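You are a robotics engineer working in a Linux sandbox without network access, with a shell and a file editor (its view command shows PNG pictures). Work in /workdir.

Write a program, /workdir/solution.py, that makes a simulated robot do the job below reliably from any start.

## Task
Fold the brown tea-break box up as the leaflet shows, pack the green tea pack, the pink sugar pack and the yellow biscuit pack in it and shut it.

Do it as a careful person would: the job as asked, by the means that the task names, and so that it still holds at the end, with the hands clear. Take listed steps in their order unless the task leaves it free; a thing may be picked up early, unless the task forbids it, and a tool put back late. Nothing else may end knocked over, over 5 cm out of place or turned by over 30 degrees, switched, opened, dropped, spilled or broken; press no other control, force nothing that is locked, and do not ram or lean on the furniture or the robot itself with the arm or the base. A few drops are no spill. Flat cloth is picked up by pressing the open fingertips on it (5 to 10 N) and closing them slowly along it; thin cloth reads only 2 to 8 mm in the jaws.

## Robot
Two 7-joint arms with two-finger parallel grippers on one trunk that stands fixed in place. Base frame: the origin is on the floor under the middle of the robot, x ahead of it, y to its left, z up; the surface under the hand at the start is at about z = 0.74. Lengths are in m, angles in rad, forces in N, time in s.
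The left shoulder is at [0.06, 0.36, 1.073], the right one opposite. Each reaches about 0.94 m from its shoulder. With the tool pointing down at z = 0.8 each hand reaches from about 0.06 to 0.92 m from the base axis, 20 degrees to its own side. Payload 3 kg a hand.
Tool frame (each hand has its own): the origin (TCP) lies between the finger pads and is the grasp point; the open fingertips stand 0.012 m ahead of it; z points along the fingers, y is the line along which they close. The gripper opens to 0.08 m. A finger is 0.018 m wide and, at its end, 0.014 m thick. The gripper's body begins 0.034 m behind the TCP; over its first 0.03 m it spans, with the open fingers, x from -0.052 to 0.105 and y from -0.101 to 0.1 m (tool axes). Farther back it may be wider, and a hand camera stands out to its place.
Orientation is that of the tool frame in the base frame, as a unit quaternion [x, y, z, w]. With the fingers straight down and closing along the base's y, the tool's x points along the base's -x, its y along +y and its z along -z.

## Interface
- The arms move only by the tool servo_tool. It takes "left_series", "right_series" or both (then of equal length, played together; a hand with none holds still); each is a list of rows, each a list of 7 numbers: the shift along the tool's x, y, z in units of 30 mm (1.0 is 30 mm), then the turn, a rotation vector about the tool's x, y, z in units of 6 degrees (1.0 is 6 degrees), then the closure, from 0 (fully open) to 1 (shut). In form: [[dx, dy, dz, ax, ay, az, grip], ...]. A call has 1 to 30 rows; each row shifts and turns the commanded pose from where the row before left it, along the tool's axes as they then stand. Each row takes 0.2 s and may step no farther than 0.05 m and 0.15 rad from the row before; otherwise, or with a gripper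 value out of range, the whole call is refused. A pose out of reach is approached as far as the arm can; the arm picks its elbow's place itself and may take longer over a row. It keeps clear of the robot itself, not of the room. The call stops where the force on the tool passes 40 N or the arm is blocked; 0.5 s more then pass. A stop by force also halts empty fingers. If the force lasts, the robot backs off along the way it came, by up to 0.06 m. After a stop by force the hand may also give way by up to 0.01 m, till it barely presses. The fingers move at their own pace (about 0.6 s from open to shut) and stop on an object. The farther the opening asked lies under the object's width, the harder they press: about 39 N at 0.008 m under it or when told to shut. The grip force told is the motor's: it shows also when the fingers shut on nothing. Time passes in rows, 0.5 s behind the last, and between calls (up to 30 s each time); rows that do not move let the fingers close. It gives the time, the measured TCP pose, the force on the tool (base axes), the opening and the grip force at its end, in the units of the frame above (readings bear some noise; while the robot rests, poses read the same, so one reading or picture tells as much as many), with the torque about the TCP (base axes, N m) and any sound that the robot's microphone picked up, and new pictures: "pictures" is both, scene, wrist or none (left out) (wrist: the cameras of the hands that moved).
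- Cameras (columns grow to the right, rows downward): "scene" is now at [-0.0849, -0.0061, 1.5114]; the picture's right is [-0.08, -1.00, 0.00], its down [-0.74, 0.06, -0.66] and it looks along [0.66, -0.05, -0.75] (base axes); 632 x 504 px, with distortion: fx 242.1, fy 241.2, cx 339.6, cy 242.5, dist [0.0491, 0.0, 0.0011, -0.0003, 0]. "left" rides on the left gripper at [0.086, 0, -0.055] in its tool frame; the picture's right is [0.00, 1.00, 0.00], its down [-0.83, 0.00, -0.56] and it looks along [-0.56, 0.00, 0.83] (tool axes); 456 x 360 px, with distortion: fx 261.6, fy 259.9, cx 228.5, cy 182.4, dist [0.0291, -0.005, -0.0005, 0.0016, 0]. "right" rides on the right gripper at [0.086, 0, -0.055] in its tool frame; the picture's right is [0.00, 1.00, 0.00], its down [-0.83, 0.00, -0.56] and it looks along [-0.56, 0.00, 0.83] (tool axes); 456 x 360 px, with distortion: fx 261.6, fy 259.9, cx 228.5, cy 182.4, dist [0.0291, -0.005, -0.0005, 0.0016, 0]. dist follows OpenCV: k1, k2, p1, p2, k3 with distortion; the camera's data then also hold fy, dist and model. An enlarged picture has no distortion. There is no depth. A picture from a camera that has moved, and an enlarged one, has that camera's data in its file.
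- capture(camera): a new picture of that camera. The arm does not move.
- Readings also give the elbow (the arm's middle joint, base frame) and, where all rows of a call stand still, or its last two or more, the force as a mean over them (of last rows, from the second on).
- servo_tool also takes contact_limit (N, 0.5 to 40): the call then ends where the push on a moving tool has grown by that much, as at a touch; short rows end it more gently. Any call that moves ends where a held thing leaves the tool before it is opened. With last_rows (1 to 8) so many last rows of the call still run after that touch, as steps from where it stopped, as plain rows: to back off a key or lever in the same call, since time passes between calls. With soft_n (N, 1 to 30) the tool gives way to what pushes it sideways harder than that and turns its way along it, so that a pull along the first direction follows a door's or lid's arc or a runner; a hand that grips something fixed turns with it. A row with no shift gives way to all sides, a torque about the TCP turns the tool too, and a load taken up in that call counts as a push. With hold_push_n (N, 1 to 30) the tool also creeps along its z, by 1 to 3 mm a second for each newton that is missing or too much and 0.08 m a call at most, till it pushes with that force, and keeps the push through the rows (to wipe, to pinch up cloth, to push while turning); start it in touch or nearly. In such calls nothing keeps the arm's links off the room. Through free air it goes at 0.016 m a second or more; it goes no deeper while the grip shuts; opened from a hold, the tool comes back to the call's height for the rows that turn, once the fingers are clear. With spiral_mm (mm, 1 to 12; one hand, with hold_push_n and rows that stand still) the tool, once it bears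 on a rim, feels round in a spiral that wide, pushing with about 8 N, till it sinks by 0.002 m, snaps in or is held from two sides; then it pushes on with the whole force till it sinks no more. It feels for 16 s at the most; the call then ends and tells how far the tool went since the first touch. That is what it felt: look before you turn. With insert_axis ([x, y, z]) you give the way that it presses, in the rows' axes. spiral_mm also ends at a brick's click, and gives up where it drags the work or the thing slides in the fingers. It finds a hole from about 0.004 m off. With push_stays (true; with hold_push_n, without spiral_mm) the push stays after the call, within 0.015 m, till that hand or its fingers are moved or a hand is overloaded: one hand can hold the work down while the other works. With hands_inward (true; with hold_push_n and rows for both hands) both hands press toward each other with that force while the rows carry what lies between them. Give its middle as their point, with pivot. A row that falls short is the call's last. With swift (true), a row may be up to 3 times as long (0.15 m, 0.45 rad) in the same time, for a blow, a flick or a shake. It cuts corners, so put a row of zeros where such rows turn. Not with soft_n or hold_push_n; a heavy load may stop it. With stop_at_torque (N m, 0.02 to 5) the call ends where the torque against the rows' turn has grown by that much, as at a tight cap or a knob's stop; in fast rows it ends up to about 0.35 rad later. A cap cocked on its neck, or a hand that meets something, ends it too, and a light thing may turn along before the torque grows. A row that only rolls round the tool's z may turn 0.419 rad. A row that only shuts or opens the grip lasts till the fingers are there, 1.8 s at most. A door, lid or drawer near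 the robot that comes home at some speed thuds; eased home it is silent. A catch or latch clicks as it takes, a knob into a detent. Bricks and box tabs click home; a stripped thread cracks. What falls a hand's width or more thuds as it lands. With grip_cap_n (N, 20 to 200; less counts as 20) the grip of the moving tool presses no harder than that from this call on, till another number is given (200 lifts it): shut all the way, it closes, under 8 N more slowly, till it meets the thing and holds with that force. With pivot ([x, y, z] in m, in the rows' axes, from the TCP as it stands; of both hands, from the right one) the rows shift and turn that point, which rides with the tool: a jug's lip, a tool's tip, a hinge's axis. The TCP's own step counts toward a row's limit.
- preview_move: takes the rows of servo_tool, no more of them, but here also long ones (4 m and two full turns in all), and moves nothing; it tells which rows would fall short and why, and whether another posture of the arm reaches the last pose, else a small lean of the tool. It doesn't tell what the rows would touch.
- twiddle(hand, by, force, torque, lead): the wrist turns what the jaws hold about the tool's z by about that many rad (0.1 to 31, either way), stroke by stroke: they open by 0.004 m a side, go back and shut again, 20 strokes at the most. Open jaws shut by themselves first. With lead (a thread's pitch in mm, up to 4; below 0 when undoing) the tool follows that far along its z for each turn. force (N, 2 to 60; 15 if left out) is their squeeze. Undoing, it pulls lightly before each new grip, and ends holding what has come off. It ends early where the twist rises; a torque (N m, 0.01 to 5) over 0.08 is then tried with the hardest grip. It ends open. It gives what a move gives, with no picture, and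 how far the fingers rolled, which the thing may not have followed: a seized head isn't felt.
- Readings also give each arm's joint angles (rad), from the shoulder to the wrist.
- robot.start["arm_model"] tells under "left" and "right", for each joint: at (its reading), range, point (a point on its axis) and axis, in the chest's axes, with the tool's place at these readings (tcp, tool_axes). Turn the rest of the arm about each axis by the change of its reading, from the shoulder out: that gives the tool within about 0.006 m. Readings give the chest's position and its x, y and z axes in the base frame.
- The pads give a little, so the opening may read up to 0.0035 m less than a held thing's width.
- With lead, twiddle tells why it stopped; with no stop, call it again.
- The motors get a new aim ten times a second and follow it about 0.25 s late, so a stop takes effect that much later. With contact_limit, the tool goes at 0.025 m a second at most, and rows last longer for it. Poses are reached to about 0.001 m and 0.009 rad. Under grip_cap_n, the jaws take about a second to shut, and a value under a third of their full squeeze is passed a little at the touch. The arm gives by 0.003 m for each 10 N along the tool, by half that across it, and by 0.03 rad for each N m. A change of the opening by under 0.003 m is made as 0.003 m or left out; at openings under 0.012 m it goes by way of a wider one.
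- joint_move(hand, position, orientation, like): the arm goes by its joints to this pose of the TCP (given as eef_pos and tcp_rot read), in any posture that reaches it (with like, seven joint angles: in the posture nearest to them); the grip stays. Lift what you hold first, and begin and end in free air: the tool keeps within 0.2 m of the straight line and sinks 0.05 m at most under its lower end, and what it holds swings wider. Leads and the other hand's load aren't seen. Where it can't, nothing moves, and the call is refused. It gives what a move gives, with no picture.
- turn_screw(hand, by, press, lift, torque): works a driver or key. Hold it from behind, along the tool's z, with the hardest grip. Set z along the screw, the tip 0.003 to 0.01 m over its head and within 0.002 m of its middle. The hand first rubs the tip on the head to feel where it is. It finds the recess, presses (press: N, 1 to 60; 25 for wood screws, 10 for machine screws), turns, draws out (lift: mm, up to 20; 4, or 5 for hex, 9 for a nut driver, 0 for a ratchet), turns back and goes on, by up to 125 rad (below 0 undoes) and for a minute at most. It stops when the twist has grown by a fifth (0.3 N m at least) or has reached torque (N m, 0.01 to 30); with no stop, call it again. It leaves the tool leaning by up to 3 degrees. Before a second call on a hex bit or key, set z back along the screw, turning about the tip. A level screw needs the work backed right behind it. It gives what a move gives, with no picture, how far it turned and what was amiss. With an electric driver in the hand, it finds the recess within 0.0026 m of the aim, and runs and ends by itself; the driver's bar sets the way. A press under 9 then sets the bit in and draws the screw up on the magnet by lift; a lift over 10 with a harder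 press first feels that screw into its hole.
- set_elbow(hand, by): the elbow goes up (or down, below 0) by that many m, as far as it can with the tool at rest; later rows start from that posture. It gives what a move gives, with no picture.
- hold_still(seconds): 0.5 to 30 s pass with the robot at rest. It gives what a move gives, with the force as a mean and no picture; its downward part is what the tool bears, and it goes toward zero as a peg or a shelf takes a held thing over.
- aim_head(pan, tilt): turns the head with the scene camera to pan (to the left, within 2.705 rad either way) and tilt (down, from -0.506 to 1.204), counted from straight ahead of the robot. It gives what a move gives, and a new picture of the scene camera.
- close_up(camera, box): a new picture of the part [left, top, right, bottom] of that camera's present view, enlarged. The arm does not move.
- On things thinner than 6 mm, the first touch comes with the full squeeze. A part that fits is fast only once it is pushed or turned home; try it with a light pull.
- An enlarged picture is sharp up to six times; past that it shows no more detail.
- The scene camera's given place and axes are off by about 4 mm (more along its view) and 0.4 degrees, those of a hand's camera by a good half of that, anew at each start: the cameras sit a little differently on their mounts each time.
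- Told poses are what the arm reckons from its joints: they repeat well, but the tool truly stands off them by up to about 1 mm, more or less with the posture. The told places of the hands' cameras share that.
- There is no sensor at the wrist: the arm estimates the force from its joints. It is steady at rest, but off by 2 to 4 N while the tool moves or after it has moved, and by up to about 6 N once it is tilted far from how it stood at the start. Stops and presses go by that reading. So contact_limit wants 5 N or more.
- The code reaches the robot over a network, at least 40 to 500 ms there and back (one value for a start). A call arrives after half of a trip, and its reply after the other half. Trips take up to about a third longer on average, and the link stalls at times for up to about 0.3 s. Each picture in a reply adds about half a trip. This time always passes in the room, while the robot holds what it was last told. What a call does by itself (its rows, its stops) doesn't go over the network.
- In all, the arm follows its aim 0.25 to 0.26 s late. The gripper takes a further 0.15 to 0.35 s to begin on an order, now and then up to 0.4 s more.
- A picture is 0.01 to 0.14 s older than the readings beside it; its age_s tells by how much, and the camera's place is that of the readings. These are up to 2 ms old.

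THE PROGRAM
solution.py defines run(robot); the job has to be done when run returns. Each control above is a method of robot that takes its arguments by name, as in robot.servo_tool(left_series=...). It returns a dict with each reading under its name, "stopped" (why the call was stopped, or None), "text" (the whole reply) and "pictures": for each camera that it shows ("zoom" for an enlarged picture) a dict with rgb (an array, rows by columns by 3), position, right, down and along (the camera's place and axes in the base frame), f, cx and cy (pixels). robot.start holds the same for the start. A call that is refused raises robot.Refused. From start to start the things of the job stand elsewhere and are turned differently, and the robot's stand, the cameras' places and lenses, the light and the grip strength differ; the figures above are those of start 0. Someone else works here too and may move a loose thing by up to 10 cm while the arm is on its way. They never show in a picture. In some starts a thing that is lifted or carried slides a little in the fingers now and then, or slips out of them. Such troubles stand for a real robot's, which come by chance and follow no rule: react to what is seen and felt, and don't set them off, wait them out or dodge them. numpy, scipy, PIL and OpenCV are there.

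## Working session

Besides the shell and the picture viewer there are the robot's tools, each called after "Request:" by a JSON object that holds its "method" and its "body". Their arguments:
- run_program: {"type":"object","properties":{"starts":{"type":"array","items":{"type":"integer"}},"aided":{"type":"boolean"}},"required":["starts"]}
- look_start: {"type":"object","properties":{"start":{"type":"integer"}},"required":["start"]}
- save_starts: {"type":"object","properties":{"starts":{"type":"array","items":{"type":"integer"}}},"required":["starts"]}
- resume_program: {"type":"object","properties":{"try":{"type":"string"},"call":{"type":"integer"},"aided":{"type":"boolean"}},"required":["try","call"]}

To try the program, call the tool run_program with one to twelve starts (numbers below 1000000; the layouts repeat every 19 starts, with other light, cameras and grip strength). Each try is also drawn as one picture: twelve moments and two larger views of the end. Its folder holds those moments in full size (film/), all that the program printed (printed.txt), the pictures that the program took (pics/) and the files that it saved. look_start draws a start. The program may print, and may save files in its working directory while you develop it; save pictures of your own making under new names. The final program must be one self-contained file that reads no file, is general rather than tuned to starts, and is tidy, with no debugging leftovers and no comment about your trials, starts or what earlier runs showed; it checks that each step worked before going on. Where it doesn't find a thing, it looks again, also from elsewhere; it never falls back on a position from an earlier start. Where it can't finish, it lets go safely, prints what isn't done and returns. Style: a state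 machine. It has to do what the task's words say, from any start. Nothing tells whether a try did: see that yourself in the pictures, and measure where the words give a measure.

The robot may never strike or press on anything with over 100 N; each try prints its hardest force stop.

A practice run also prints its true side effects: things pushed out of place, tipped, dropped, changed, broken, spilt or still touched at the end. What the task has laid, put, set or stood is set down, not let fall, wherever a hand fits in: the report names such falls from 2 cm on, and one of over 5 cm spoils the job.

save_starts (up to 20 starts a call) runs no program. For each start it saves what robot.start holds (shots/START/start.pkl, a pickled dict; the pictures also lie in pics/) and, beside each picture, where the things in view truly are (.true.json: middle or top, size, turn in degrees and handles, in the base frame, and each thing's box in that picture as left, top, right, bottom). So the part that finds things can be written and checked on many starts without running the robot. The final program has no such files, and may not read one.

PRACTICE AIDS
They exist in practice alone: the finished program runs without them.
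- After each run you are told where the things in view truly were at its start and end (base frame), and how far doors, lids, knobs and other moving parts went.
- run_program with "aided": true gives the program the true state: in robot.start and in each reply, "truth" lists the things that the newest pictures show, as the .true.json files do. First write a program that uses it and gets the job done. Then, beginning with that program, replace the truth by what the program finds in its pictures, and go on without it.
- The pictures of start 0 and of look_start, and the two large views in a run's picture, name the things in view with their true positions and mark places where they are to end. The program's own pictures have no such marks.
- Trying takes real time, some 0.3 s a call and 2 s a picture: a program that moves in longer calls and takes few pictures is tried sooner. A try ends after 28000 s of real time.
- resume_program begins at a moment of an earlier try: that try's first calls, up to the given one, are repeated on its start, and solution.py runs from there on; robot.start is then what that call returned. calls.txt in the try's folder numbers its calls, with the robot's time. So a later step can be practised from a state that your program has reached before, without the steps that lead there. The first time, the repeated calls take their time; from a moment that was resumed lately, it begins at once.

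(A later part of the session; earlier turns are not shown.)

```bash
cd /workdir; cat lib.py; cat steps.py
```

```text
import numpy as np, time, pickle, cv2
from scipy.spatial.transform import Rotation as Rot, Slerp
from PIL import Image
np.set_printoptions(precision=1, suppress=True, linewidth=200)
HANDS=('left','right')
def unit(v):
    v=np.asarray(v,float); return v/np.linalg.norm(v)
def frame(z, x):
    """tool rotation with fingers along z and camera side (tool x) toward x"""
    z=unit(z); x=np.asarray(x,float); x=unit(x-z*(x@z))
    return np.column_stack([x,np.cross(z,x),z])
def rot(axis,deg):
    return Rot.from_rotvec(unit(axis)*np.radians(deg)).as_matrix()
DOWN=frame([0,0,-1],[-1,0,0])
def T(name, r):
    for t in r.get('truth', []):
        if t['name'].endswith(name): return t
class Rob:
    def __init__(s, robot):
        s.robot=robot; s.r=robot.start; s.last=robot.start
        s.grip={h: float(np.clip(1-s.r[h+'_finger_gap']/0.08,0,1)) for h in HANDS}
        for h in HANDS:
            if s.r[h+'_grip_force']>5: s.grip[h]=1.0
        s.n=0; s.cmd={}
        s.sync()
    def sync(s,*hands):
        for h in hands or HANDS: s.cmd[h]=(s.pos(h),s.rot(h))
    def press(s,h,n,rows=6,**k):
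        r=s.call('servo_tool',**{h+'_series':[[0,0,0,0,0,0,s.grip[h]]]*rows},hold_push_n=n,push_stays=True,**k); s.sync(h); return r
    def pos(s,h): return np.array(s.r[h+'_eef_pos'],float)
    def rot(s,h): return Rot.from_quat(s.r[h+'_tcp_rot']).as_matrix()
    def force(s,h): return np.array(s.r[h+'_wrist_force'],float)
    def call(s,name,**k):
        r=getattr(s.robot,name)(**k); s.n+=1; s.last=r
        if 'left_eef_pos' in r: s.r=r
        if 'heard' in r: print('  HEARD',r['heard'])
        return r
    def path(s,h,wps,v,w):
        """wps: list of (pos,rot,grip[,n]) -> dense list of poses"""
        (p,R),g=s.cmd[h],s.grip[h]; out=[]
        for wp in wps:
            p1,R1,g1=wp[:3]
            p1=p if p1 is None else np.asarray(p1,float); R1=R if R1 is None else R1; g1=g if g1 is None else g1
            rv=Rot.from_matrix(R.T@R1).as_rotvec()
            n=max(1,int(np.ceil(np.linalg.norm(p1-p)/(v*0.2)-1e-6)),int(np.ceil(np.linalg.norm(rv)/(w*0.2)-1e-6)))
            if len(wp)>3: n=max(n,wp[3])
            for i in range(1,n+1):
                out.append((p+(p1-p)*i/n, R@Rot.from_rotvec(rv*i/n).as_matrix(), g1))
            p,R,g=p1,R1,g1
        return out
    def play(s,paths,**k):
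        n=max(len(p) for p in paths.values())
        paths={h:p+[p[-1]]*(n-len(p)) for h,p in paths.items()}
        pics=k.pop('pictures',None)
        nc=int(np.ceil(n/29)); per=int(np.ceil(n/nc))
        for i in range(0,n,per):
            args={}
            for h,pa in paths.items():
                p,R=s.cmd[h]; rows=[]
                for p1,R1,g in pa[i:i+per]:
                    d=R.T@(p1-p); rv=Rot.from_matrix(R.T@R1).as_rotvec()
                    d*=min(1,0.0495/max(1e-9,np.linalg.norm(d))); rv*=min(1,0.148/max(1e-9,np.linalg.norm(rv)))
                    rows.append([*map(float,d/0.03),*map(float,rv/np.radians(6)),float(g)])
                    p=p+R@d; R=R@Rot.from_rotvec(rv).as_matrix(); s.grip[h]=g
                args[h+'_series']=rows; s.cmd[h]=(p,R)
            if pics and i+per>=n: args['pictures']=pics
            r=s.call('servo_tool',**args,**k)
            for h in paths:
                e=np.linalg.norm(s.pos(h)-s.cmd[h][0]); a=Rot.from_matrix(s.rot(h).T@s.cmd[h][1]).magnitude()
                extra=[(kk,r[kk]) for kk in r if 'short' in kk or 'reach' in kk or 'note' in kk or 'limit' in kk]
                if (e>0.013 or a>0.1) and not r['stopped']:
                    print(f'  OFF {h} {e*1000:.0f}mm {np.degrees(a):.0f}deg', np.round(r[h+'_joint angles'],2).tolist(), r['text'].split('head pan')[-1][20:], [kk for kk in r if kk not in s.robot.start]); s.sync(h)
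                elif extra: print('  ',extra)
            if r['stopped']:
                print('  STOPPED:',r['stopped'][:150]); s.sync(*paths); break
        return r
    def move(s,left=None,right=None,v=0.2,w=0.65,**k):
        paths={h:s.path(h,wp,v,w) for h,wp in (('left',left),('right',right)) if wp}
        return s.play(paths,**k)
    def go(s,h,*wps,**k):
        return s.move(**{h:list(wps)},**k)
    def zoom_at(s,cam,P,half,pic=None):
        """close-up of camera on world point P covering +-half metres"""
        c=s.cam(cam); d=np.asarray(P)-c['position']; z=d@c['along']
        x,y=d@c['right']/z,d@c['down']/z; k=1+c['dist'][0]*(x*x+y*y)
        u,v=c['cx']+c['f']*x*k,c['cy']+c['fy']*y*k
        H,W=c['rgb'].shape[:2]; hw=min(c['f']*half/z,W/2-1); hh=hw*H/W
        u=np.clip(u,hw,W-hw); v=np.clip(v,hh,H-hh)
        r=s.call('close_up',camera=cam,box=[int(u-hw),int(v-hh),int(u+hw),int(v+hh)])
        return r
    def cam(s,cam):
        if not hasattr(s,'pics'):
            s.pics={}
            try: s.pics=pickle.load(open('/workdir/cams.pkl','rb'))
            except Exception: pass
        if cam in s.robot.start.get('pictures',{}) and s.robot.start['t']==0 and not getattr(s,'saved',0):
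            s.pics=dict(s.robot.start['pictures']); s.saved=1
            try: pickle.dump(s.pics,open('/workdir/cams.pkl','wb'))
            except Exception as e: print('cannot save',e)
        c=dict(s.pics[cam])
        if cam!='scene':
            R=s.rot(cam); c['position']=s.pos(cam)+R@np.array([0.086,0,-0.055])
            c['right']=R@np.array([0,1.,0]); c['down']=R@np.array([-0.8265,0,-0.563]); c['along']=R@np.array([-0.563,0,0.8265])
        return c
def angles(r):
    ts={t['name'][20:]:t for t in r.get('truth',[]) if 'now' in t and 'tea-break' in t['name']}
    a={k:t['now'] for k,t in ts.items()}
    b=T('tea-break box',r)
    if b:
        ey=V(-sd(b['yaw']),cd(b['yaw']),0)
        for wall,sg,kids in (('back wall',1,('left back ear','right back ear')),('front wall',-1,('left front ear','right front ear'))):
            for k in kids:
                if wall not in a and k in ts:
                    ax=np.array(ts[k]['axis'])*(1 if k[0]=='l' else -1)*sg
                    a[wall]=np.degrees(np.arctan2(ax[2],ax@ey*sg))
    return a
def V(*a): return np.array(a,float)
def sd(a): return np.sin(np.radians(a))
def cd(a): return np.cos(np.radians(a))
TABLE=0.74
class Box:
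    """frame of the box: mm, X right, Y toward the lid, Z up from the table"""
    def __init__(s,x,y,yaw):
        s.o=V(x,y,TABLE); s.yaw=yaw; s.R=rot([0,0,1],yaw)
    def p(s,*a):
        return s.o+s.R@(np.array(a,float).reshape(3)/1000)
    def inv(s,P): return s.R.T@(np.asarray(P)-s.o)*1000
    def tool(s,tip,z,x,g=None,off=(0,0,12),n=None):
        """waypoint which puts tool point off (mm) at tip"""
        R=s.R@frame(z,x); w=(s.p(tip)-R@np.array(off)/1000,R,g)
        return w if n is None else w+(n,)
def truebox(r):
    b=T('tea-break box',r)
    if b is None: return None
    return Box(b['centre'][0],b['centre'][1],b['yaw'])
SH={'left':'l','right':'r','front':'F','back':'B','ear':'e','outer':'O','inner':'I','wall':'','top':'T','lid':'L','wing':'w','tuck':'Tuck','flap':''}
def short(n): return ''.join(SH.get(w,w) for w in n.split())
def report(R,B,tag='',half=0.26,at=(0,60,30),pic=True,cam=None):
    if cam: r=R.call('capture',camera=cam)
    else: r=R.zoom_at('scene',B.p(at),half) if pic else R.last
    b=T('tea-break box',r)
    a=angles(r)
    print(f'[{R.n}] {tag}:',' '.join(f'{short(k)}={a[k]:.0f}' for k in sorted(a,key=short) if abs(a[k])>0.6), '| box',*(fm(B.inv(b['centre'])),round((b['yaw']-B.yaw+180)%360-180),b['tilt']) if b else '',hs(R,B))
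def fm(v,k=0): return '('+','.join(f'{x:.{k}f}' for x in v)+')'
def hs(R,B):
    return ' '.join(f"| {h[0]}{fm(B.inv(R.pos(h)+R.rot(h)[:,2]*0.012),1)} F{fm(B.R.T@R.force(h))}"+(f" g{R.r[h+'_finger_gap']*1000:.1f}" if R.r[h+'_finger_gap']>0.0003 else '') for h in HANDS)+f" e{R.r['right_elbow'][1]:.2f}" 
def hands(R,B,tag=''):
    print(f'[{R.n}]',tag,hs(R,B))
import builtins
_log=open('log.txt','w') if __import__('os').path.exists('.link') else None
def print(*a,**k):
    if _log: builtins.print(*a,**k,file=_log,flush=True)
    else: builtins.print(*a,**k)
from lib import *
Z=V(0,0,1)
HAND={-1:'left',1:'right'}
class Stop(Exception): pass
def ok(r):
    if r['stopped']: raise Stop(r['stopped'])
    return r
def G(gap): return 1-gap/80
def tipat(B,P,z,x,g,ox=0,oy=None):
    """waypoint with the finger tip's point (ox, lowest y edge or oy) at P"""
    Rm=frame(z,x)
    if oy is None: oy=0 if abs(Rm[2,1])<0.02 else -np.sign(Rm[2,1])*(14+40*(1-g))
    return B.tool(P,z,x,g,off=(ox,oy,12))
def press(R,h,P,top=3,depth=6.5,high=70):
    ok(R.go(h,P(high),P(top+13))); ok(R.go(h,P(top+3),v=0.04)); ok(R.go(h,P(top-depth),v=0.012))
def loaded(B,wp,F):
    """the waypoint shifted so that the arm's give presses with F (box axes)"""
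    Rm=wp[1]; return (wp[0]+Rm@(V(.16,.16,.3)*(Rm.T@B.R@V(*F)))/1000,)+wp[1:]
def pin_flap(R,B,s,h,X=222,lean=30):
    P=lambda z: tipat(B,(s*X,0,z),V(-s*sd(lean),0,-cd(lean)),V(s,0,0),0,ox=9)
    press(R,h,P); return P
def jaw(B,P,z,x,gap,side,depth=0):
    """waypoint that puts the pad of the finger lying toward side at P, depth mm above its end"""
    ys=np.sign(frame(z,x)[:,1]@side)
    return B.tool(P,z,x,G(gap),off=(0,ys*gap/2,12-depth))
def back(a): return V(0,sd(a),-cd(a))
def up(wp,d): return (wp[0]+Z*d/1000,)+wp[1:]
def front_wall(R,B,s,rep):
    """s: side of the lifting hand"""
    h=HAND[s]; o=HAND[-s]
    P=lambda z: tipat(B,(-s*20,97,z),back(-32),V(0,-1,0),0,ox=-9)
    def E(y,z,lean=3,gap=80,depth=0,X=45): return jaw(B,(s*X,y,z),back(lean),V(s,0,0),gap,V(0,-1,0),depth)
    def A(a,b,**k): return E(59-179.5*cd(a)+b,179.5*sd(a),**k)
    ok(R.move(**{o:[P(70),P(16)],h:[E(-126,70),E(-126,14)]}))
    ok(R.move(**{o:[P(6)],h:[E(-126,4)]},v=0.04)); ok(R.move(**{o:[loaded(B,P(3),(0,-4,-28))],h:[E(-126,-0.5)]},v=0.012)); hands(R,B)
    f0=R.force(h); b=2.0; log=[]
    def A(a,b,**k): return E(59-(179.5-b)*cd(a),(179.5-b)*sd(a),**k)
    for a in (0,0,2,5,9,14,20,26,32):
        ok(R.go(h,A(a,b,lean=3+0.4*a),v=np.interp(a,[0,14],[0.012,0.05])))
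        n=(R.force(h)-f0)@B.R@V(0,-cd(a),sd(a)); log.append(f'{a}:{b:.1f}/{n:.1f}'); b+=np.clip((6.5-n)/4,-1,1.5)
    print(*log); rep('32')
    if angles(R.last).get('back wall',0)<20: return
    R.call('hold_still',seconds=4)
    b-=2.5
    ok(R.go(h,A(24,b,lean=16),A(17,b-3,lean=18),A(12,-16,lean=20),A(9,-12,lean=20,depth=20),v=0.08)); rep('rest')
    ok(R.go(h,A(9,b,lean=20,depth=20),v=0.03))
    ok(R.go(h,A(16,b,lean=20,depth=21),A(24,b,lean=20,depth=22),A(32,b,lean=21,depth=24),A(39,b,lean=22,depth=25),v=0.05)); rep('39')
    K=lambda g: A(39,b,lean=22,gap=g,depth=25)
    ok(R.go(h,*[K(g)+(1,) for g in (72,64,56,48,40,32,24,16,8,0)],K(0)+(3,))); rep('closed')
    if R.r[h+'_finger_gap']<0.0005: return
    ok(R.go(o,P(10),v=0.02)); ok(R.go(o,P(70),(B.p(-s*240,40,200),DOWN,0))); rep('unpinned')
    def D(t,a):
        w=wallgrip(B,s,45,a,50,1); return (w[0]+B.R@V(0,118*(1-cd(t)),118*sd(t))/1000,)+w[1:]
    ok(R.go(h,D(30,72),D(23,80),D(15,88),D(4,90),v=0.08)); rep('down')
    R.go(h,up(D(0,90),-6),contact_limit=6); rep('touch')
def wallgrip(B,s,X,a,r,g,lean=0,hand=None):
    """TCP on the front wall's mid plane at angle a, r from the hinge"""
    Rw=rot([-1,0,0],a-90); Rh=rot([-1,0,0],(a if hand is None else hand)-90)
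    return B.tool(V(X,-59,1.5)+Rw@V(0,0,r),Rh@V(-s*sd(lean),0,-cd(lean)),Rh@V(s,0,0),g,off=(0,0,0))
def set_front(R,B,B2,s,X,r,rep):
    h=HAND[s]
    W=lambda Bx,a,g=1,d=0: up(wallgrip(Bx,s,X,a,r,g),d)
    ok(R.go(h,W(B,90,d=0.5),W(B2,90,d=0.5),v=0.08,w=0.4)); rep('dragged',B2)
    ok(R.go(h,W(B2,100),W(B2,110),W(B2,120),v=0.08,w=0.4)); rep('120',B2)
    R.call('hold_still',seconds=7); rep('held',B2)
    ok(R.go(h,W(B2,105),W(B2,90),W(B2,75),W(B2,75,G(30))+(4,),W(B2,80,G(30),70),v=0.1)); rep('released',B2)
def back_wall(R,B,s,a0,rep,top=143):
    h=HAND[s]
    n=unit([s*0.34,0.94,0]); t=V(n[1],-n[0],0)*s
    def E(a,b,dz=0):
        r=np.interp(a,[50,90],[158.5,145]); z=-sd(22)*t-cd(22)*Z
        return B.tool(V(s*120,59+r*cd(a)+1.5*sd(a),1.0+r*sd(a)+dz)-b*n,z,t,1,off=(9,s*14,12))
    P=lambda z: tipat(B,(-s*222,0,z),V(s*sd(15),0,-cd(15)),V(-s,0,0),0,ox=9)
    o=HAND[-s]
    ok(R.move(**{o:[P(70),P(16)],h:[up(E(a0,-14),110),E(a0,-14,-12)]})); ok(R.go(o,P(6),v=0.04)); ok(R.go(o,loaded(B,P(3),(0,0,-22)),v=0.012))
    ok(R.go(h,E(a0,3,-12),v=0.03)); rep('in')
    ok(R.go(h,*[E(a,3,-12) for a in (a0+8,30,40)],v=0.06)); rep('40')
    ok(R.go(h,*[E(a,3,-12*(a<65)) for a in range(50,top,10)],E(top,3),v=0.12)); rep('top')
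    R.call('hold_still',seconds=8); rep('held')
    ok(R.go(h,*[E(a,3) for a in range(top-10,80,-10)],E(70,0),v=0.2)); rep('released')
def worker(B,s,P,out,bk,gap,oy=7,oz=12,ox=0,yaw=0):
    """inner finger's point (oy from its pad, oz along it) at P"""
    Rm=rot(Z,s*yaw)@rot([1,0,0],bk)@rot([0,1,0],s*out)@frame(-Z,V(0,-1,0))
    return B.tool(P,Rm[:,2],Rm[:,0],G(gap),off=(ox,s*(gap/2+oy),oz))
def earpt(s,e,wall,phi,ra,r=38):
    """e=-1 front, +1 back"""
    a=V(0,e*cd(wall),sd(wall)); n=V(0,-e*sd(wall),cd(wall))
    return V(s*100,e*59,1.5)+ra*a+r*(cd(phi)*V(s,0,0)+sd(phi)*n)
def shift(wp,B,*d): return (wp[0]+B.R@V(*d)/1000,)+wp[1:]
def along(wp,d): return (wp[0]+wp[1][:,2]*d/1000,)+wp[1:]
def here(R,h,g=None): return (R.cmd[h][0],R.cmd[h][1],g)
def fix(B,s,a,g=1,r=46.5,X=68): return wallgrip(B,s,s*X,a,r,g,lean=10)
def take_front(R,B,s,a=68):
    h=HAND[s]
    ok(R.go(h,along(fix(B,s,a,G(40)),-60))); ok(R.go(h,fix(B,s,a,G(40)),v=0.08)); ok(R.go(h,fix(B,s,a)+(6,)))
BACK_EAR=[(-10,84,56,33,36),(-10,78,38,33,36),(-8,60,38,33,36),(4,52,38,33,26),(22,48,37,33,12),(45,44,36,34,0),(70,41,36,35,0),(100,40,36,36,4),(126,40,36,36,8),(139,46,36,36,10)]
FRONT_EAR=[(-34,46,90,10,0),(-34,46,34,10,0),(-15,42,34,10,0),(15,38,34,8,0),(45,38,34,5,0),(75,38,34,0,0),(100,38,34,0,0),(120,38,34,0,0),(131,40,34,0,0)]
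def ear(R,B,s,e,wall,rep,hold=5):
    h=HAND[s]
    W=[worker(B,s,earpt(s,e,wall,p,ra,r),0,bk,80,yaw=y) for p,r,ra,bk,y in (FRONT_EAR if e<0 else BACK_EAR)]
    ok(R.go(h,W[0])); ok(R.go(h,*W[1:3],v=0.1)); rep('at ear')
    ok(R.go(h,*W[3:],v=0.08,w=0.5)); rep('top')
    R.call('hold_still',seconds=hold)
    ok(R.go(h,W[-2],W[-3],W[-4],W[-5],shift(W[-5],B,s*50,-10,50),v=0.15)); rep('released')
def nudge(R,B,s,rep):
    h=HAND[s]
    N=lambda y,z: worker(B,s,V(s*108,y,z),0,25,0,oy=0)
    ok(R.go(h,N(14,85))); ok(R.go(h,N(20,62),N(18,50),v=0.05)); rep('nudged')
    ok(R.go(h,N(20,62),v=0.03)); ok(R.go(h,N(10,90))); rep('left')
def roll(R,B,s,rep,Yc=-30,a=80):
    h=HAND[s]; o=HAND[-s]; gap=42
    def W(x,z,out=0,gap=gap,oy=14): return worker(B,s,V(s*x,Yc,z),out,0,gap,oy=oy)
    ok(R.move(**{h:[W(243,70),W(243,20)]})); ok(R.move(**{h:[W(243,4)],o:[up(fix(B,-s,a+3),22)]},v=0.05)); rep('tilted')
    f0=R.force(h); x=236; log=[]
    for i in range(8):
        ok(R.go(h,W(x,4),v=0.02)); n=(R.force(h)-f0)@B.R@V(s,0,0); log.append(f'{x:.1f}/{n:.1f}')
        if n>3.5: break
        x-=1.5
    print(*log)
    ok(R.move(**{h:[W(x-1,4),W(x-2.5,4)],o:[up(fix(B,-s,a+2),11),loaded(B,fix(B,-s,a),(0,0,-15))]},v=0.03)); rep('down')
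    ok(R.go(h,W(x-6,14),W(x-13,30),W(205,56),v=0.05)); rep('lead')
    ok(R.go(h,W(180,82),W(150,98),W(125,104),v=0.06)); rep('up')
    ok(R.move(**{o:[fix(B,-s,(a+90)/2),loaded(B,fix(B,-s,90),(0,0,-15))],h:[W(116,105),W(110,106)]},v=0.05)); rep('F90')
    def C(b,r=38,**k): return W(102+r*cd(b),68+r*sd(b),**k)
    ok(R.go(h,C(90),C(105),C(120),C(135),v=0.06)); rep('135')
    def S(x,z,gap): return worker(B,s,V(s*(x-gap/2),Yc,z),0,0,gap,oy=0)
    ok(R.go(h,S(100,90,42),S(86,84,42),v=0.04)); rep('a')
    ok(R.go(h,S(87,76,50),S(87,60,50),v=0.03)); rep('60')
    ok(R.go(h,S(87,24,50),v=0.04)); rep('24')
    ok(R.go(h,S(89,24,34)+(3,),S(93,24,26)+(2,),S(96,24,18)+(2,),S(100,24,0)+(6,))); rep('0')
    for z in (18,15,13,11):
        r=ok(R.go(h,S(100,z,0),v=0.012)); rep(z)
        if 'heard' in r or R.force(h)[2]>31: break
    ok(R.go(h,S(100,22,0),v=0.03)); ok(R.go(h,S(100,24,30)+(4,),S(100,90,30))); rep('open')
def leave_front(R,B,s,a):
    h=HAND[s]
    ok(R.go(h,fix(B,s,a),v=0.03)); ok(R.go(h,fix(B,s,a,G(30))+(4,),along(fix(B,s,a,G(30)),-70),side(B,s)))
def behind(B,s,Y,Zt=30,X=128,lean=30):
    """open hand, y along Y, front finger's outer face at Y"""
    return B.tool(V(s*X,Y,Zt),V(-s*sd(lean),0,-cd(lean)),V(s,0,0),0,off=(0,s*54,12))
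def prepush(R,B,s,rep):
    h=HAND[s]
    ok(R.go(h,behind(B,s,125,100,175),behind(B,s,125,45,140))); ok(R.go(h,behind(B,s,120),behind(B,s,42),v=0.08)); rep('pushed')
    R.call('hold_still',seconds=4)
    ok(R.go(h,behind(B,s,65),behind(B,s,65,45,175),v=0.1)); rep('back')
def side(B,s,Y=-59): return B.tool(V(s*215,Y,115),V(-s*sd(15),0,-cd(15)),V(s,0,0),0)
def home(B,s): return B.tool(V(s*230,-40,115),-Z,V(0,-1,0),0)
def drag(R,B,B2,s,a):
    h=HAND[s]
    ok(R.go(h,up(fix(B,s,a),1),up(fix(B2,s,a),1),v=0.08,w=0.3)); ok(R.go(h,loaded(B2,fix(B2,s,a),(0,0,-22)),v=0.015))
def apex(L): return V(0,59-114.5*sd(L),64.5+114.5*cd(L))
def tuckgrip(B,s,L,beta,g=1,a=42,X=55,lean=8):
    d=V(0,-sd(beta),cd(beta)); Rh=rot([1,0,0],beta)
    return B.tool(apex(L)+a*d+V(s*X,0,0),Rh@V(-s*sd(lean),0,-cd(lean)),V(s,0,0),g,off=(0,0,0))
def wingpt(s,phi,r,Zt): return V(s*(92+r*cd(phi)),59-r*sd(phi),Zt)
WING_RAKE=[(-20,84,122,25,20),(-22,62,122,25,20),(-10,50,122,28,20),(20,46,122,32,10),(45,44,122,34,0),(70,41,122,35,0),(100,40,122,36,4),(126,40,122,36,8),(139,46,122,36,10)]
def wing_path(B,s): return [worker(B,s,wingpt(s,p,r,z),0,bk,80,yaw=y) for p,r,z,bk,y in WING_RAKE]
def flank(B,s,X,Y,gap,Zt=130,lean=52):
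    """hand from the side, closing along Y: inner corner of the front pad at X,Y"""
    return B.tool(V(s*X,Y,Zt),V(-s*sd(lean),0,-cd(lean)),V(s,0,0),G(gap),off=(-9,s*gap/2,12))
def wing(R,B,s,rep,end=15,hold=6):
    h=HAND[s]; F=lambda *a,**k: flank(B,s,*a,**k)
    ok(R.go(h,F(190,-20,0,Zt=170),F(185,88,0,Zt=170),F(132,88,0,Zt=136))); rep('behind')
    ok(R.go(h,F(132,62,0,Zt=136),F(127,42,0,Zt=136),F(114,27,20,Zt=136),F(98,22,44,Zt=136),v=0.08)); rep('swept')
    ok(R.go(h,F(72,24,44,Zt=136),v=0.06)); rep('in')
    ok(R.go(h,*[F(72,62-g,g,Zt=136)+(1,) for g in np.linspace(36,end,5)],F(72,62-end,end,Zt=136)+(3,),v=0.06)); rep('pinched')
    R.call('hold_still',seconds=hold)
    ok(R.go(h,F(74,30,36,Zt=136)+(3,),F(125,28,36,Zt=136),F(190,0,36,Zt=170),v=0.12)); rep('released')
def palm(B,s,Y,Zt,tilt,gap,X=40,lean=0,side=0,deep=0):
    """hand over the lid, closing along Y, top tilted toward the robot; the point deep mm under the palm, at the back (side 1) or front pad, is at Y,Zt"""
    return B.tool(V(s*X,Y,Zt),rot([1,0,0],tilt)@V(-s*sd(lean),0,-cd(lean)),V(s,0,0),G(gap),off=(0,-s*side*gap/2,deep-34))
def prebend(R,B,s,rep):
    h=HAND[s]; T=lambda L,b,g=1: tuckgrip(B,s,L,b,g,a=40,X=45,lean=10)
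    ok(R.go(h,shift(up(T(0,0,G(40)),45),B,s*130,0,0),up(T(0,0,G(40)),45))); ok(R.go(h,T(0,0,G(40)),v=0.1)); ok(R.go(h,T(0,0)+(6,))); rep('gripped')
    ok(R.go(h,T(-6,10),T(-13,21),T(-20,32),v=0.08,w=0.4)); rep('bent')
    R.call('hold_still',seconds=3)
    ok(R.go(h,T(-10,28),T(0,24),T(5,26),v=0.08,w=0.4))
    ok(R.go(h,T(5,26,G(30))+(3,),along(T(5,26,G(30)),-45),shift(along(T(5,26,G(30)),-45),B,s*130,0,0),side(B,s))); rep('sprung')
def hold(R,B,s,X=30,lean=3):
    h=HAND[s]; f=lambda g: wallgrip(B,s,s*X,90,46.5,g,lean=lean); o=along(f(G(40)),-40)
    ok(R.go(h,side(B,s,-115),shift(o,B,0,-56,0),o)); ok(R.go(h,f(G(40)),v=0.08)); ok(R.go(h,f(1)+(6,))); ok(R.go(h,loaded(B,f(1),(0,0,-22)),v=0.015))
def unhold(R,B,s,X=30,lean=3):
    h=HAND[s]; f=lambda g: wallgrip(B,s,s*X,90,46.5,g,lean=lean); o=along(f(G(30)),-40)
    ok(R.go(h,f(1),v=0.03)); ok(R.go(h,f(G(30))+(4,),o,shift(o,B,0,-56,0),side(B,s,-115)))
def clamp(B,s,lam,tau,r=72,a=34,X=25):
    L=90-lam; u=V(0,-sd(L),cd(L)); n=V(0,cd(L),sd(L)); w=V(0,-sd(L+tau),cd(L+tau)); m=V(0,cd(L+tau),sd(L+tau))
    b=V(0,59,64.5)+r*u+1.5*n; f=apex(L)+a*w+1.5*m; d=b-f
    return palm(B,s,b[1],b[2],np.degrees(np.arctan2(d[2],d[1])),np.linalg.norm(d),X=X,side=1,deep=46)
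def on_lid(B,s,lam,tilt,gap,r=72,X=25):
    return palm(B,s,59-r*cd(lam)+1.5*sd(lam),64.5+r*sd(lam)+1.5*cd(lam),tilt,gap,X=X,side=1,deep=46)
def jack(R,B,s,rep,X=72,lean=20,hold=4):
    h=HAND[s]; P=lambda *a,**k: up(palm(B,s,*a,X=X,lean=lean,**k),19*sd(lean))
    ok(R.go(h,shift(P(20,295,0,80),B,s*140,0,0),P(52,295,0,80),P(52,250,0,80))); ok(R.go(h,P(56,222,0,80),P(66,203,0,80),v=0.04))
    ok(R.go(h,P(80,186,0,80),P(90,175,0,80),v=0.05)); rep('flat')
    R.call('hold_still',seconds=hold)
    ok(R.go(h,P(66,186,0,80),P(30,196,0,80),P(10,208,0,80),P(14,212,0,80),P(22,265,0,80),v=0.08)); rep('sprung')
def vee(R,B,s,rep,X=25,tau=125):
    h=HAND[s]; F=lambda y,z,g,t=-38: palm(B,s,y,z,t,g,X=X,side=-1,deep=46)
    ok(R.go(h,F(24,222,62))); ok(R.go(h,F(24,198,60),F(22,182,54),v=0.04)); rep('on tuck')
    ok(R.go(h,F(24,168,48),clamp(B,s,88,tau,r=70,a=35,X=X)+(4,),v=0.03)); rep('vee')
def shut(R,B,s,rep,X=25,tau=125):
    h=HAND[s]; C=lambda lam,d=1: up(clamp(B,s,lam,tau,r=70,a=35,X=X),-d)
    ok(R.go(h,C(78),C(68),C(58),v=0.06,w=0.35)); rep('58')
    ok(R.go(h,C(48),C(38),v=0.06,w=0.35)); rep('38')
    ok(R.go(h,C(29),C(20),v=0.06,w=0.35)); rep('20')
    L=lambda *a: on_lid(B,s,*a,r=70,X=X)
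    ok(R.go(h,*[L(19,t,g)+(1,) for t,g in ((26,44),(22,50),(18,56),(14,62),(10,70),(8,70),(8,70))])); rep('let go')
    ok(R.go(h,L(10,6,70),L(3,4,70),v=0.03)); rep('3')
    ok(R.go(h,L(-2,4,70),v=0.01)); rep('-2')
    R.call('hold_still',seconds=5)
    ok(R.go(h,up(L(-2,4,70),90),up(side(B,s),50),v=0.15)); rep('clear')
def rim(B,s,z,X=56,lean=10,gap=60,Y=-60):
    """two finger tips side by side over the front wall's top edge"""
    return B.tool(V(s*X,Y,z),back(lean),V(0,-1,0),G(gap))
def pin_rim(R,B,s):
    h=HAND[s]
    ok(R.go(h,rim(B,s,125,X=150,Y=-110),rim(B,s,95,Y=-75),rim(B,s,76))); ok(R.go(h,rim(B,s,67),v=0.04)); ok(R.go(h,loaded(B,rim(B,s,63.3),(0,0,-20)),v=0.012))
def unpin_rim(R,B,s):
    h=HAND[s]
    ok(R.go(h,rim(B,s,68),v=0.02)); ok(R.go(h,rim(B,s,85,Y=-80),rim(B,s,125,X=250,Y=-70)))
VEE=dict(r=60,a=39)
def vee(R,B,s,rep,X=35,tau=120):
    h=HAND[s]; F=lambda y,z,g,t=-38: palm(B,s,y,z,t,g,X=X,side=-1,deep=46)
    ok(R.go(h,F(36,222,72))); ok(R.go(h,F(36,200,72),F(32,186,70),v=0.04)); rep('on tuck')
    ok(R.go(h,F(24,174,66),v=0.03)); rep('flat')
    ok(R.go(h,F(20,164,62),clamp(B,s,86,tau,X=X,**VEE)+(4,),v=0.03)); rep('vee')
    ok(R.go(h,clamp(B,s,80,tau,X=X,**VEE),v=0.03)); rep('80')
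def shut(R,B,s,rep,X=35,tau=120):
    h=HAND[s]; C=lambda lam,d=0: up(clamp(B,s,lam,tau,X=X,**VEE),-d)
    ok(R.go(h,C(70),C(58),v=0.06,w=0.35)); rep('58')
    ok(R.go(h,C(48),C(38),v=0.06,w=0.35)); rep('38')
    ok(R.go(h,C(30),C(25),v=0.06,w=0.35)); rep("25")
    L=lambda *a: on_lid(B,s,*a,r=VEE['r'],X=X)
    ok(R.go(h,*[L(24,t,g)+(1,) for t,g in ((18,60),(14,66),(10,72),(6,78),(2,80),(0,80),(0,80))])); rep('let go')
    ok(R.go(h,L(10,-4,80),L(3,-8,80),v=0.03)); rep('3')
    ok(R.go(h,L(-2,-8,80),v=0.01)); rep('-2')
    R.call('hold_still',seconds=8)
    ok(R.go(h,up(L(-2,-8,80),10),v=0.02)); rep('off')
    ok(R.go(h,up(L(-2,-8,80),90),up(side(B,s),50),v=0.15)); rep('clear')
VEE=dict(r=55,a=42); TAU=114
def sure(R,h,*w,**k):
    """a move that goes on when the robot thinks a held thing has left"""
    pa=R.path(h,w,k.pop('v',0.2),k.pop('w',0.65))
    for i in range(4):
        r=R.play({h:pa})
        if not (r['stopped'] and 'left the tool' in r['stopped']): break
        j=int(np.argmin([np.linalg.norm(p[0]-R.pos(h)) for p in pa])); pa=pa[min(j+1,len(pa)-1):]
    return ok(r)
def pair(B,s,f,b,X=35):
    d=V(*b)-V(*f)
    return palm(B,s,b[0],b[1],np.degrees(np.arctan2(d[1],d[0])),min(80,np.linalg.norm(d)),X=X,side=1,deep=46)
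def lidpt(lam,r): return (59-r*cd(lam)+1.5*sd(lam),64.5+r*sd(lam)+1.5*cd(lam))
def vee(R,B,s,rep,X=35):
    h=HAND[s]; F=lambda y,z,g,t=-38: palm(B,s,y,z,t,g,X=X,side=-1,deep=46)
    sure(R,h,F(36,222,74)); sure(R,h,F(36,200,74),F(32,186,74),F(22,174,70),F(16,164,66),clamp(B,s,86,TAU,X=X,**VEE)+(4,),clamp(B,s,79,TAU,X=X,**VEE),clamp(B,s,72,TAU,X=X,**VEE),v=0.04); rep('72')
def shut(R,B,s,rep,X=35):
    h=HAND[s]; C=lambda lam,d=1: up(clamp(B,s,lam,TAU,X=X,**VEE),-d); r=VEE['r']
    sure(R,h,C(64),C(56),C(48),C(40),C(32),v=0.05,w=0.3); rep('32')
    P=lambda lam,*f: pair(B,s,f,lidpt(lam,r),X)
    sure(R,h,P(26,-46,72),P(21,-48,71),v=0.02,w=0.3); rep('21')
    sure(R,h,P(16,-53,72)+(2,),P(13,-60,76)+(2,),P(10,-70,80)+(2,),v=0.02,w=0.3); rep('let go')
    sure(R,h,P(3,-72,79),v=0.02); rep('3')
    sure(R,h,P(-4,-72,74),v=0.01); rep('-4')
    R.call('hold_still',seconds=8)
    sure(R,h,P(12,-72,90),v=0.02); rep('off')
    sure(R,h,up(P(12,-72,90),80),up(side(B,s),50),v=0.15); rep('clear')
```

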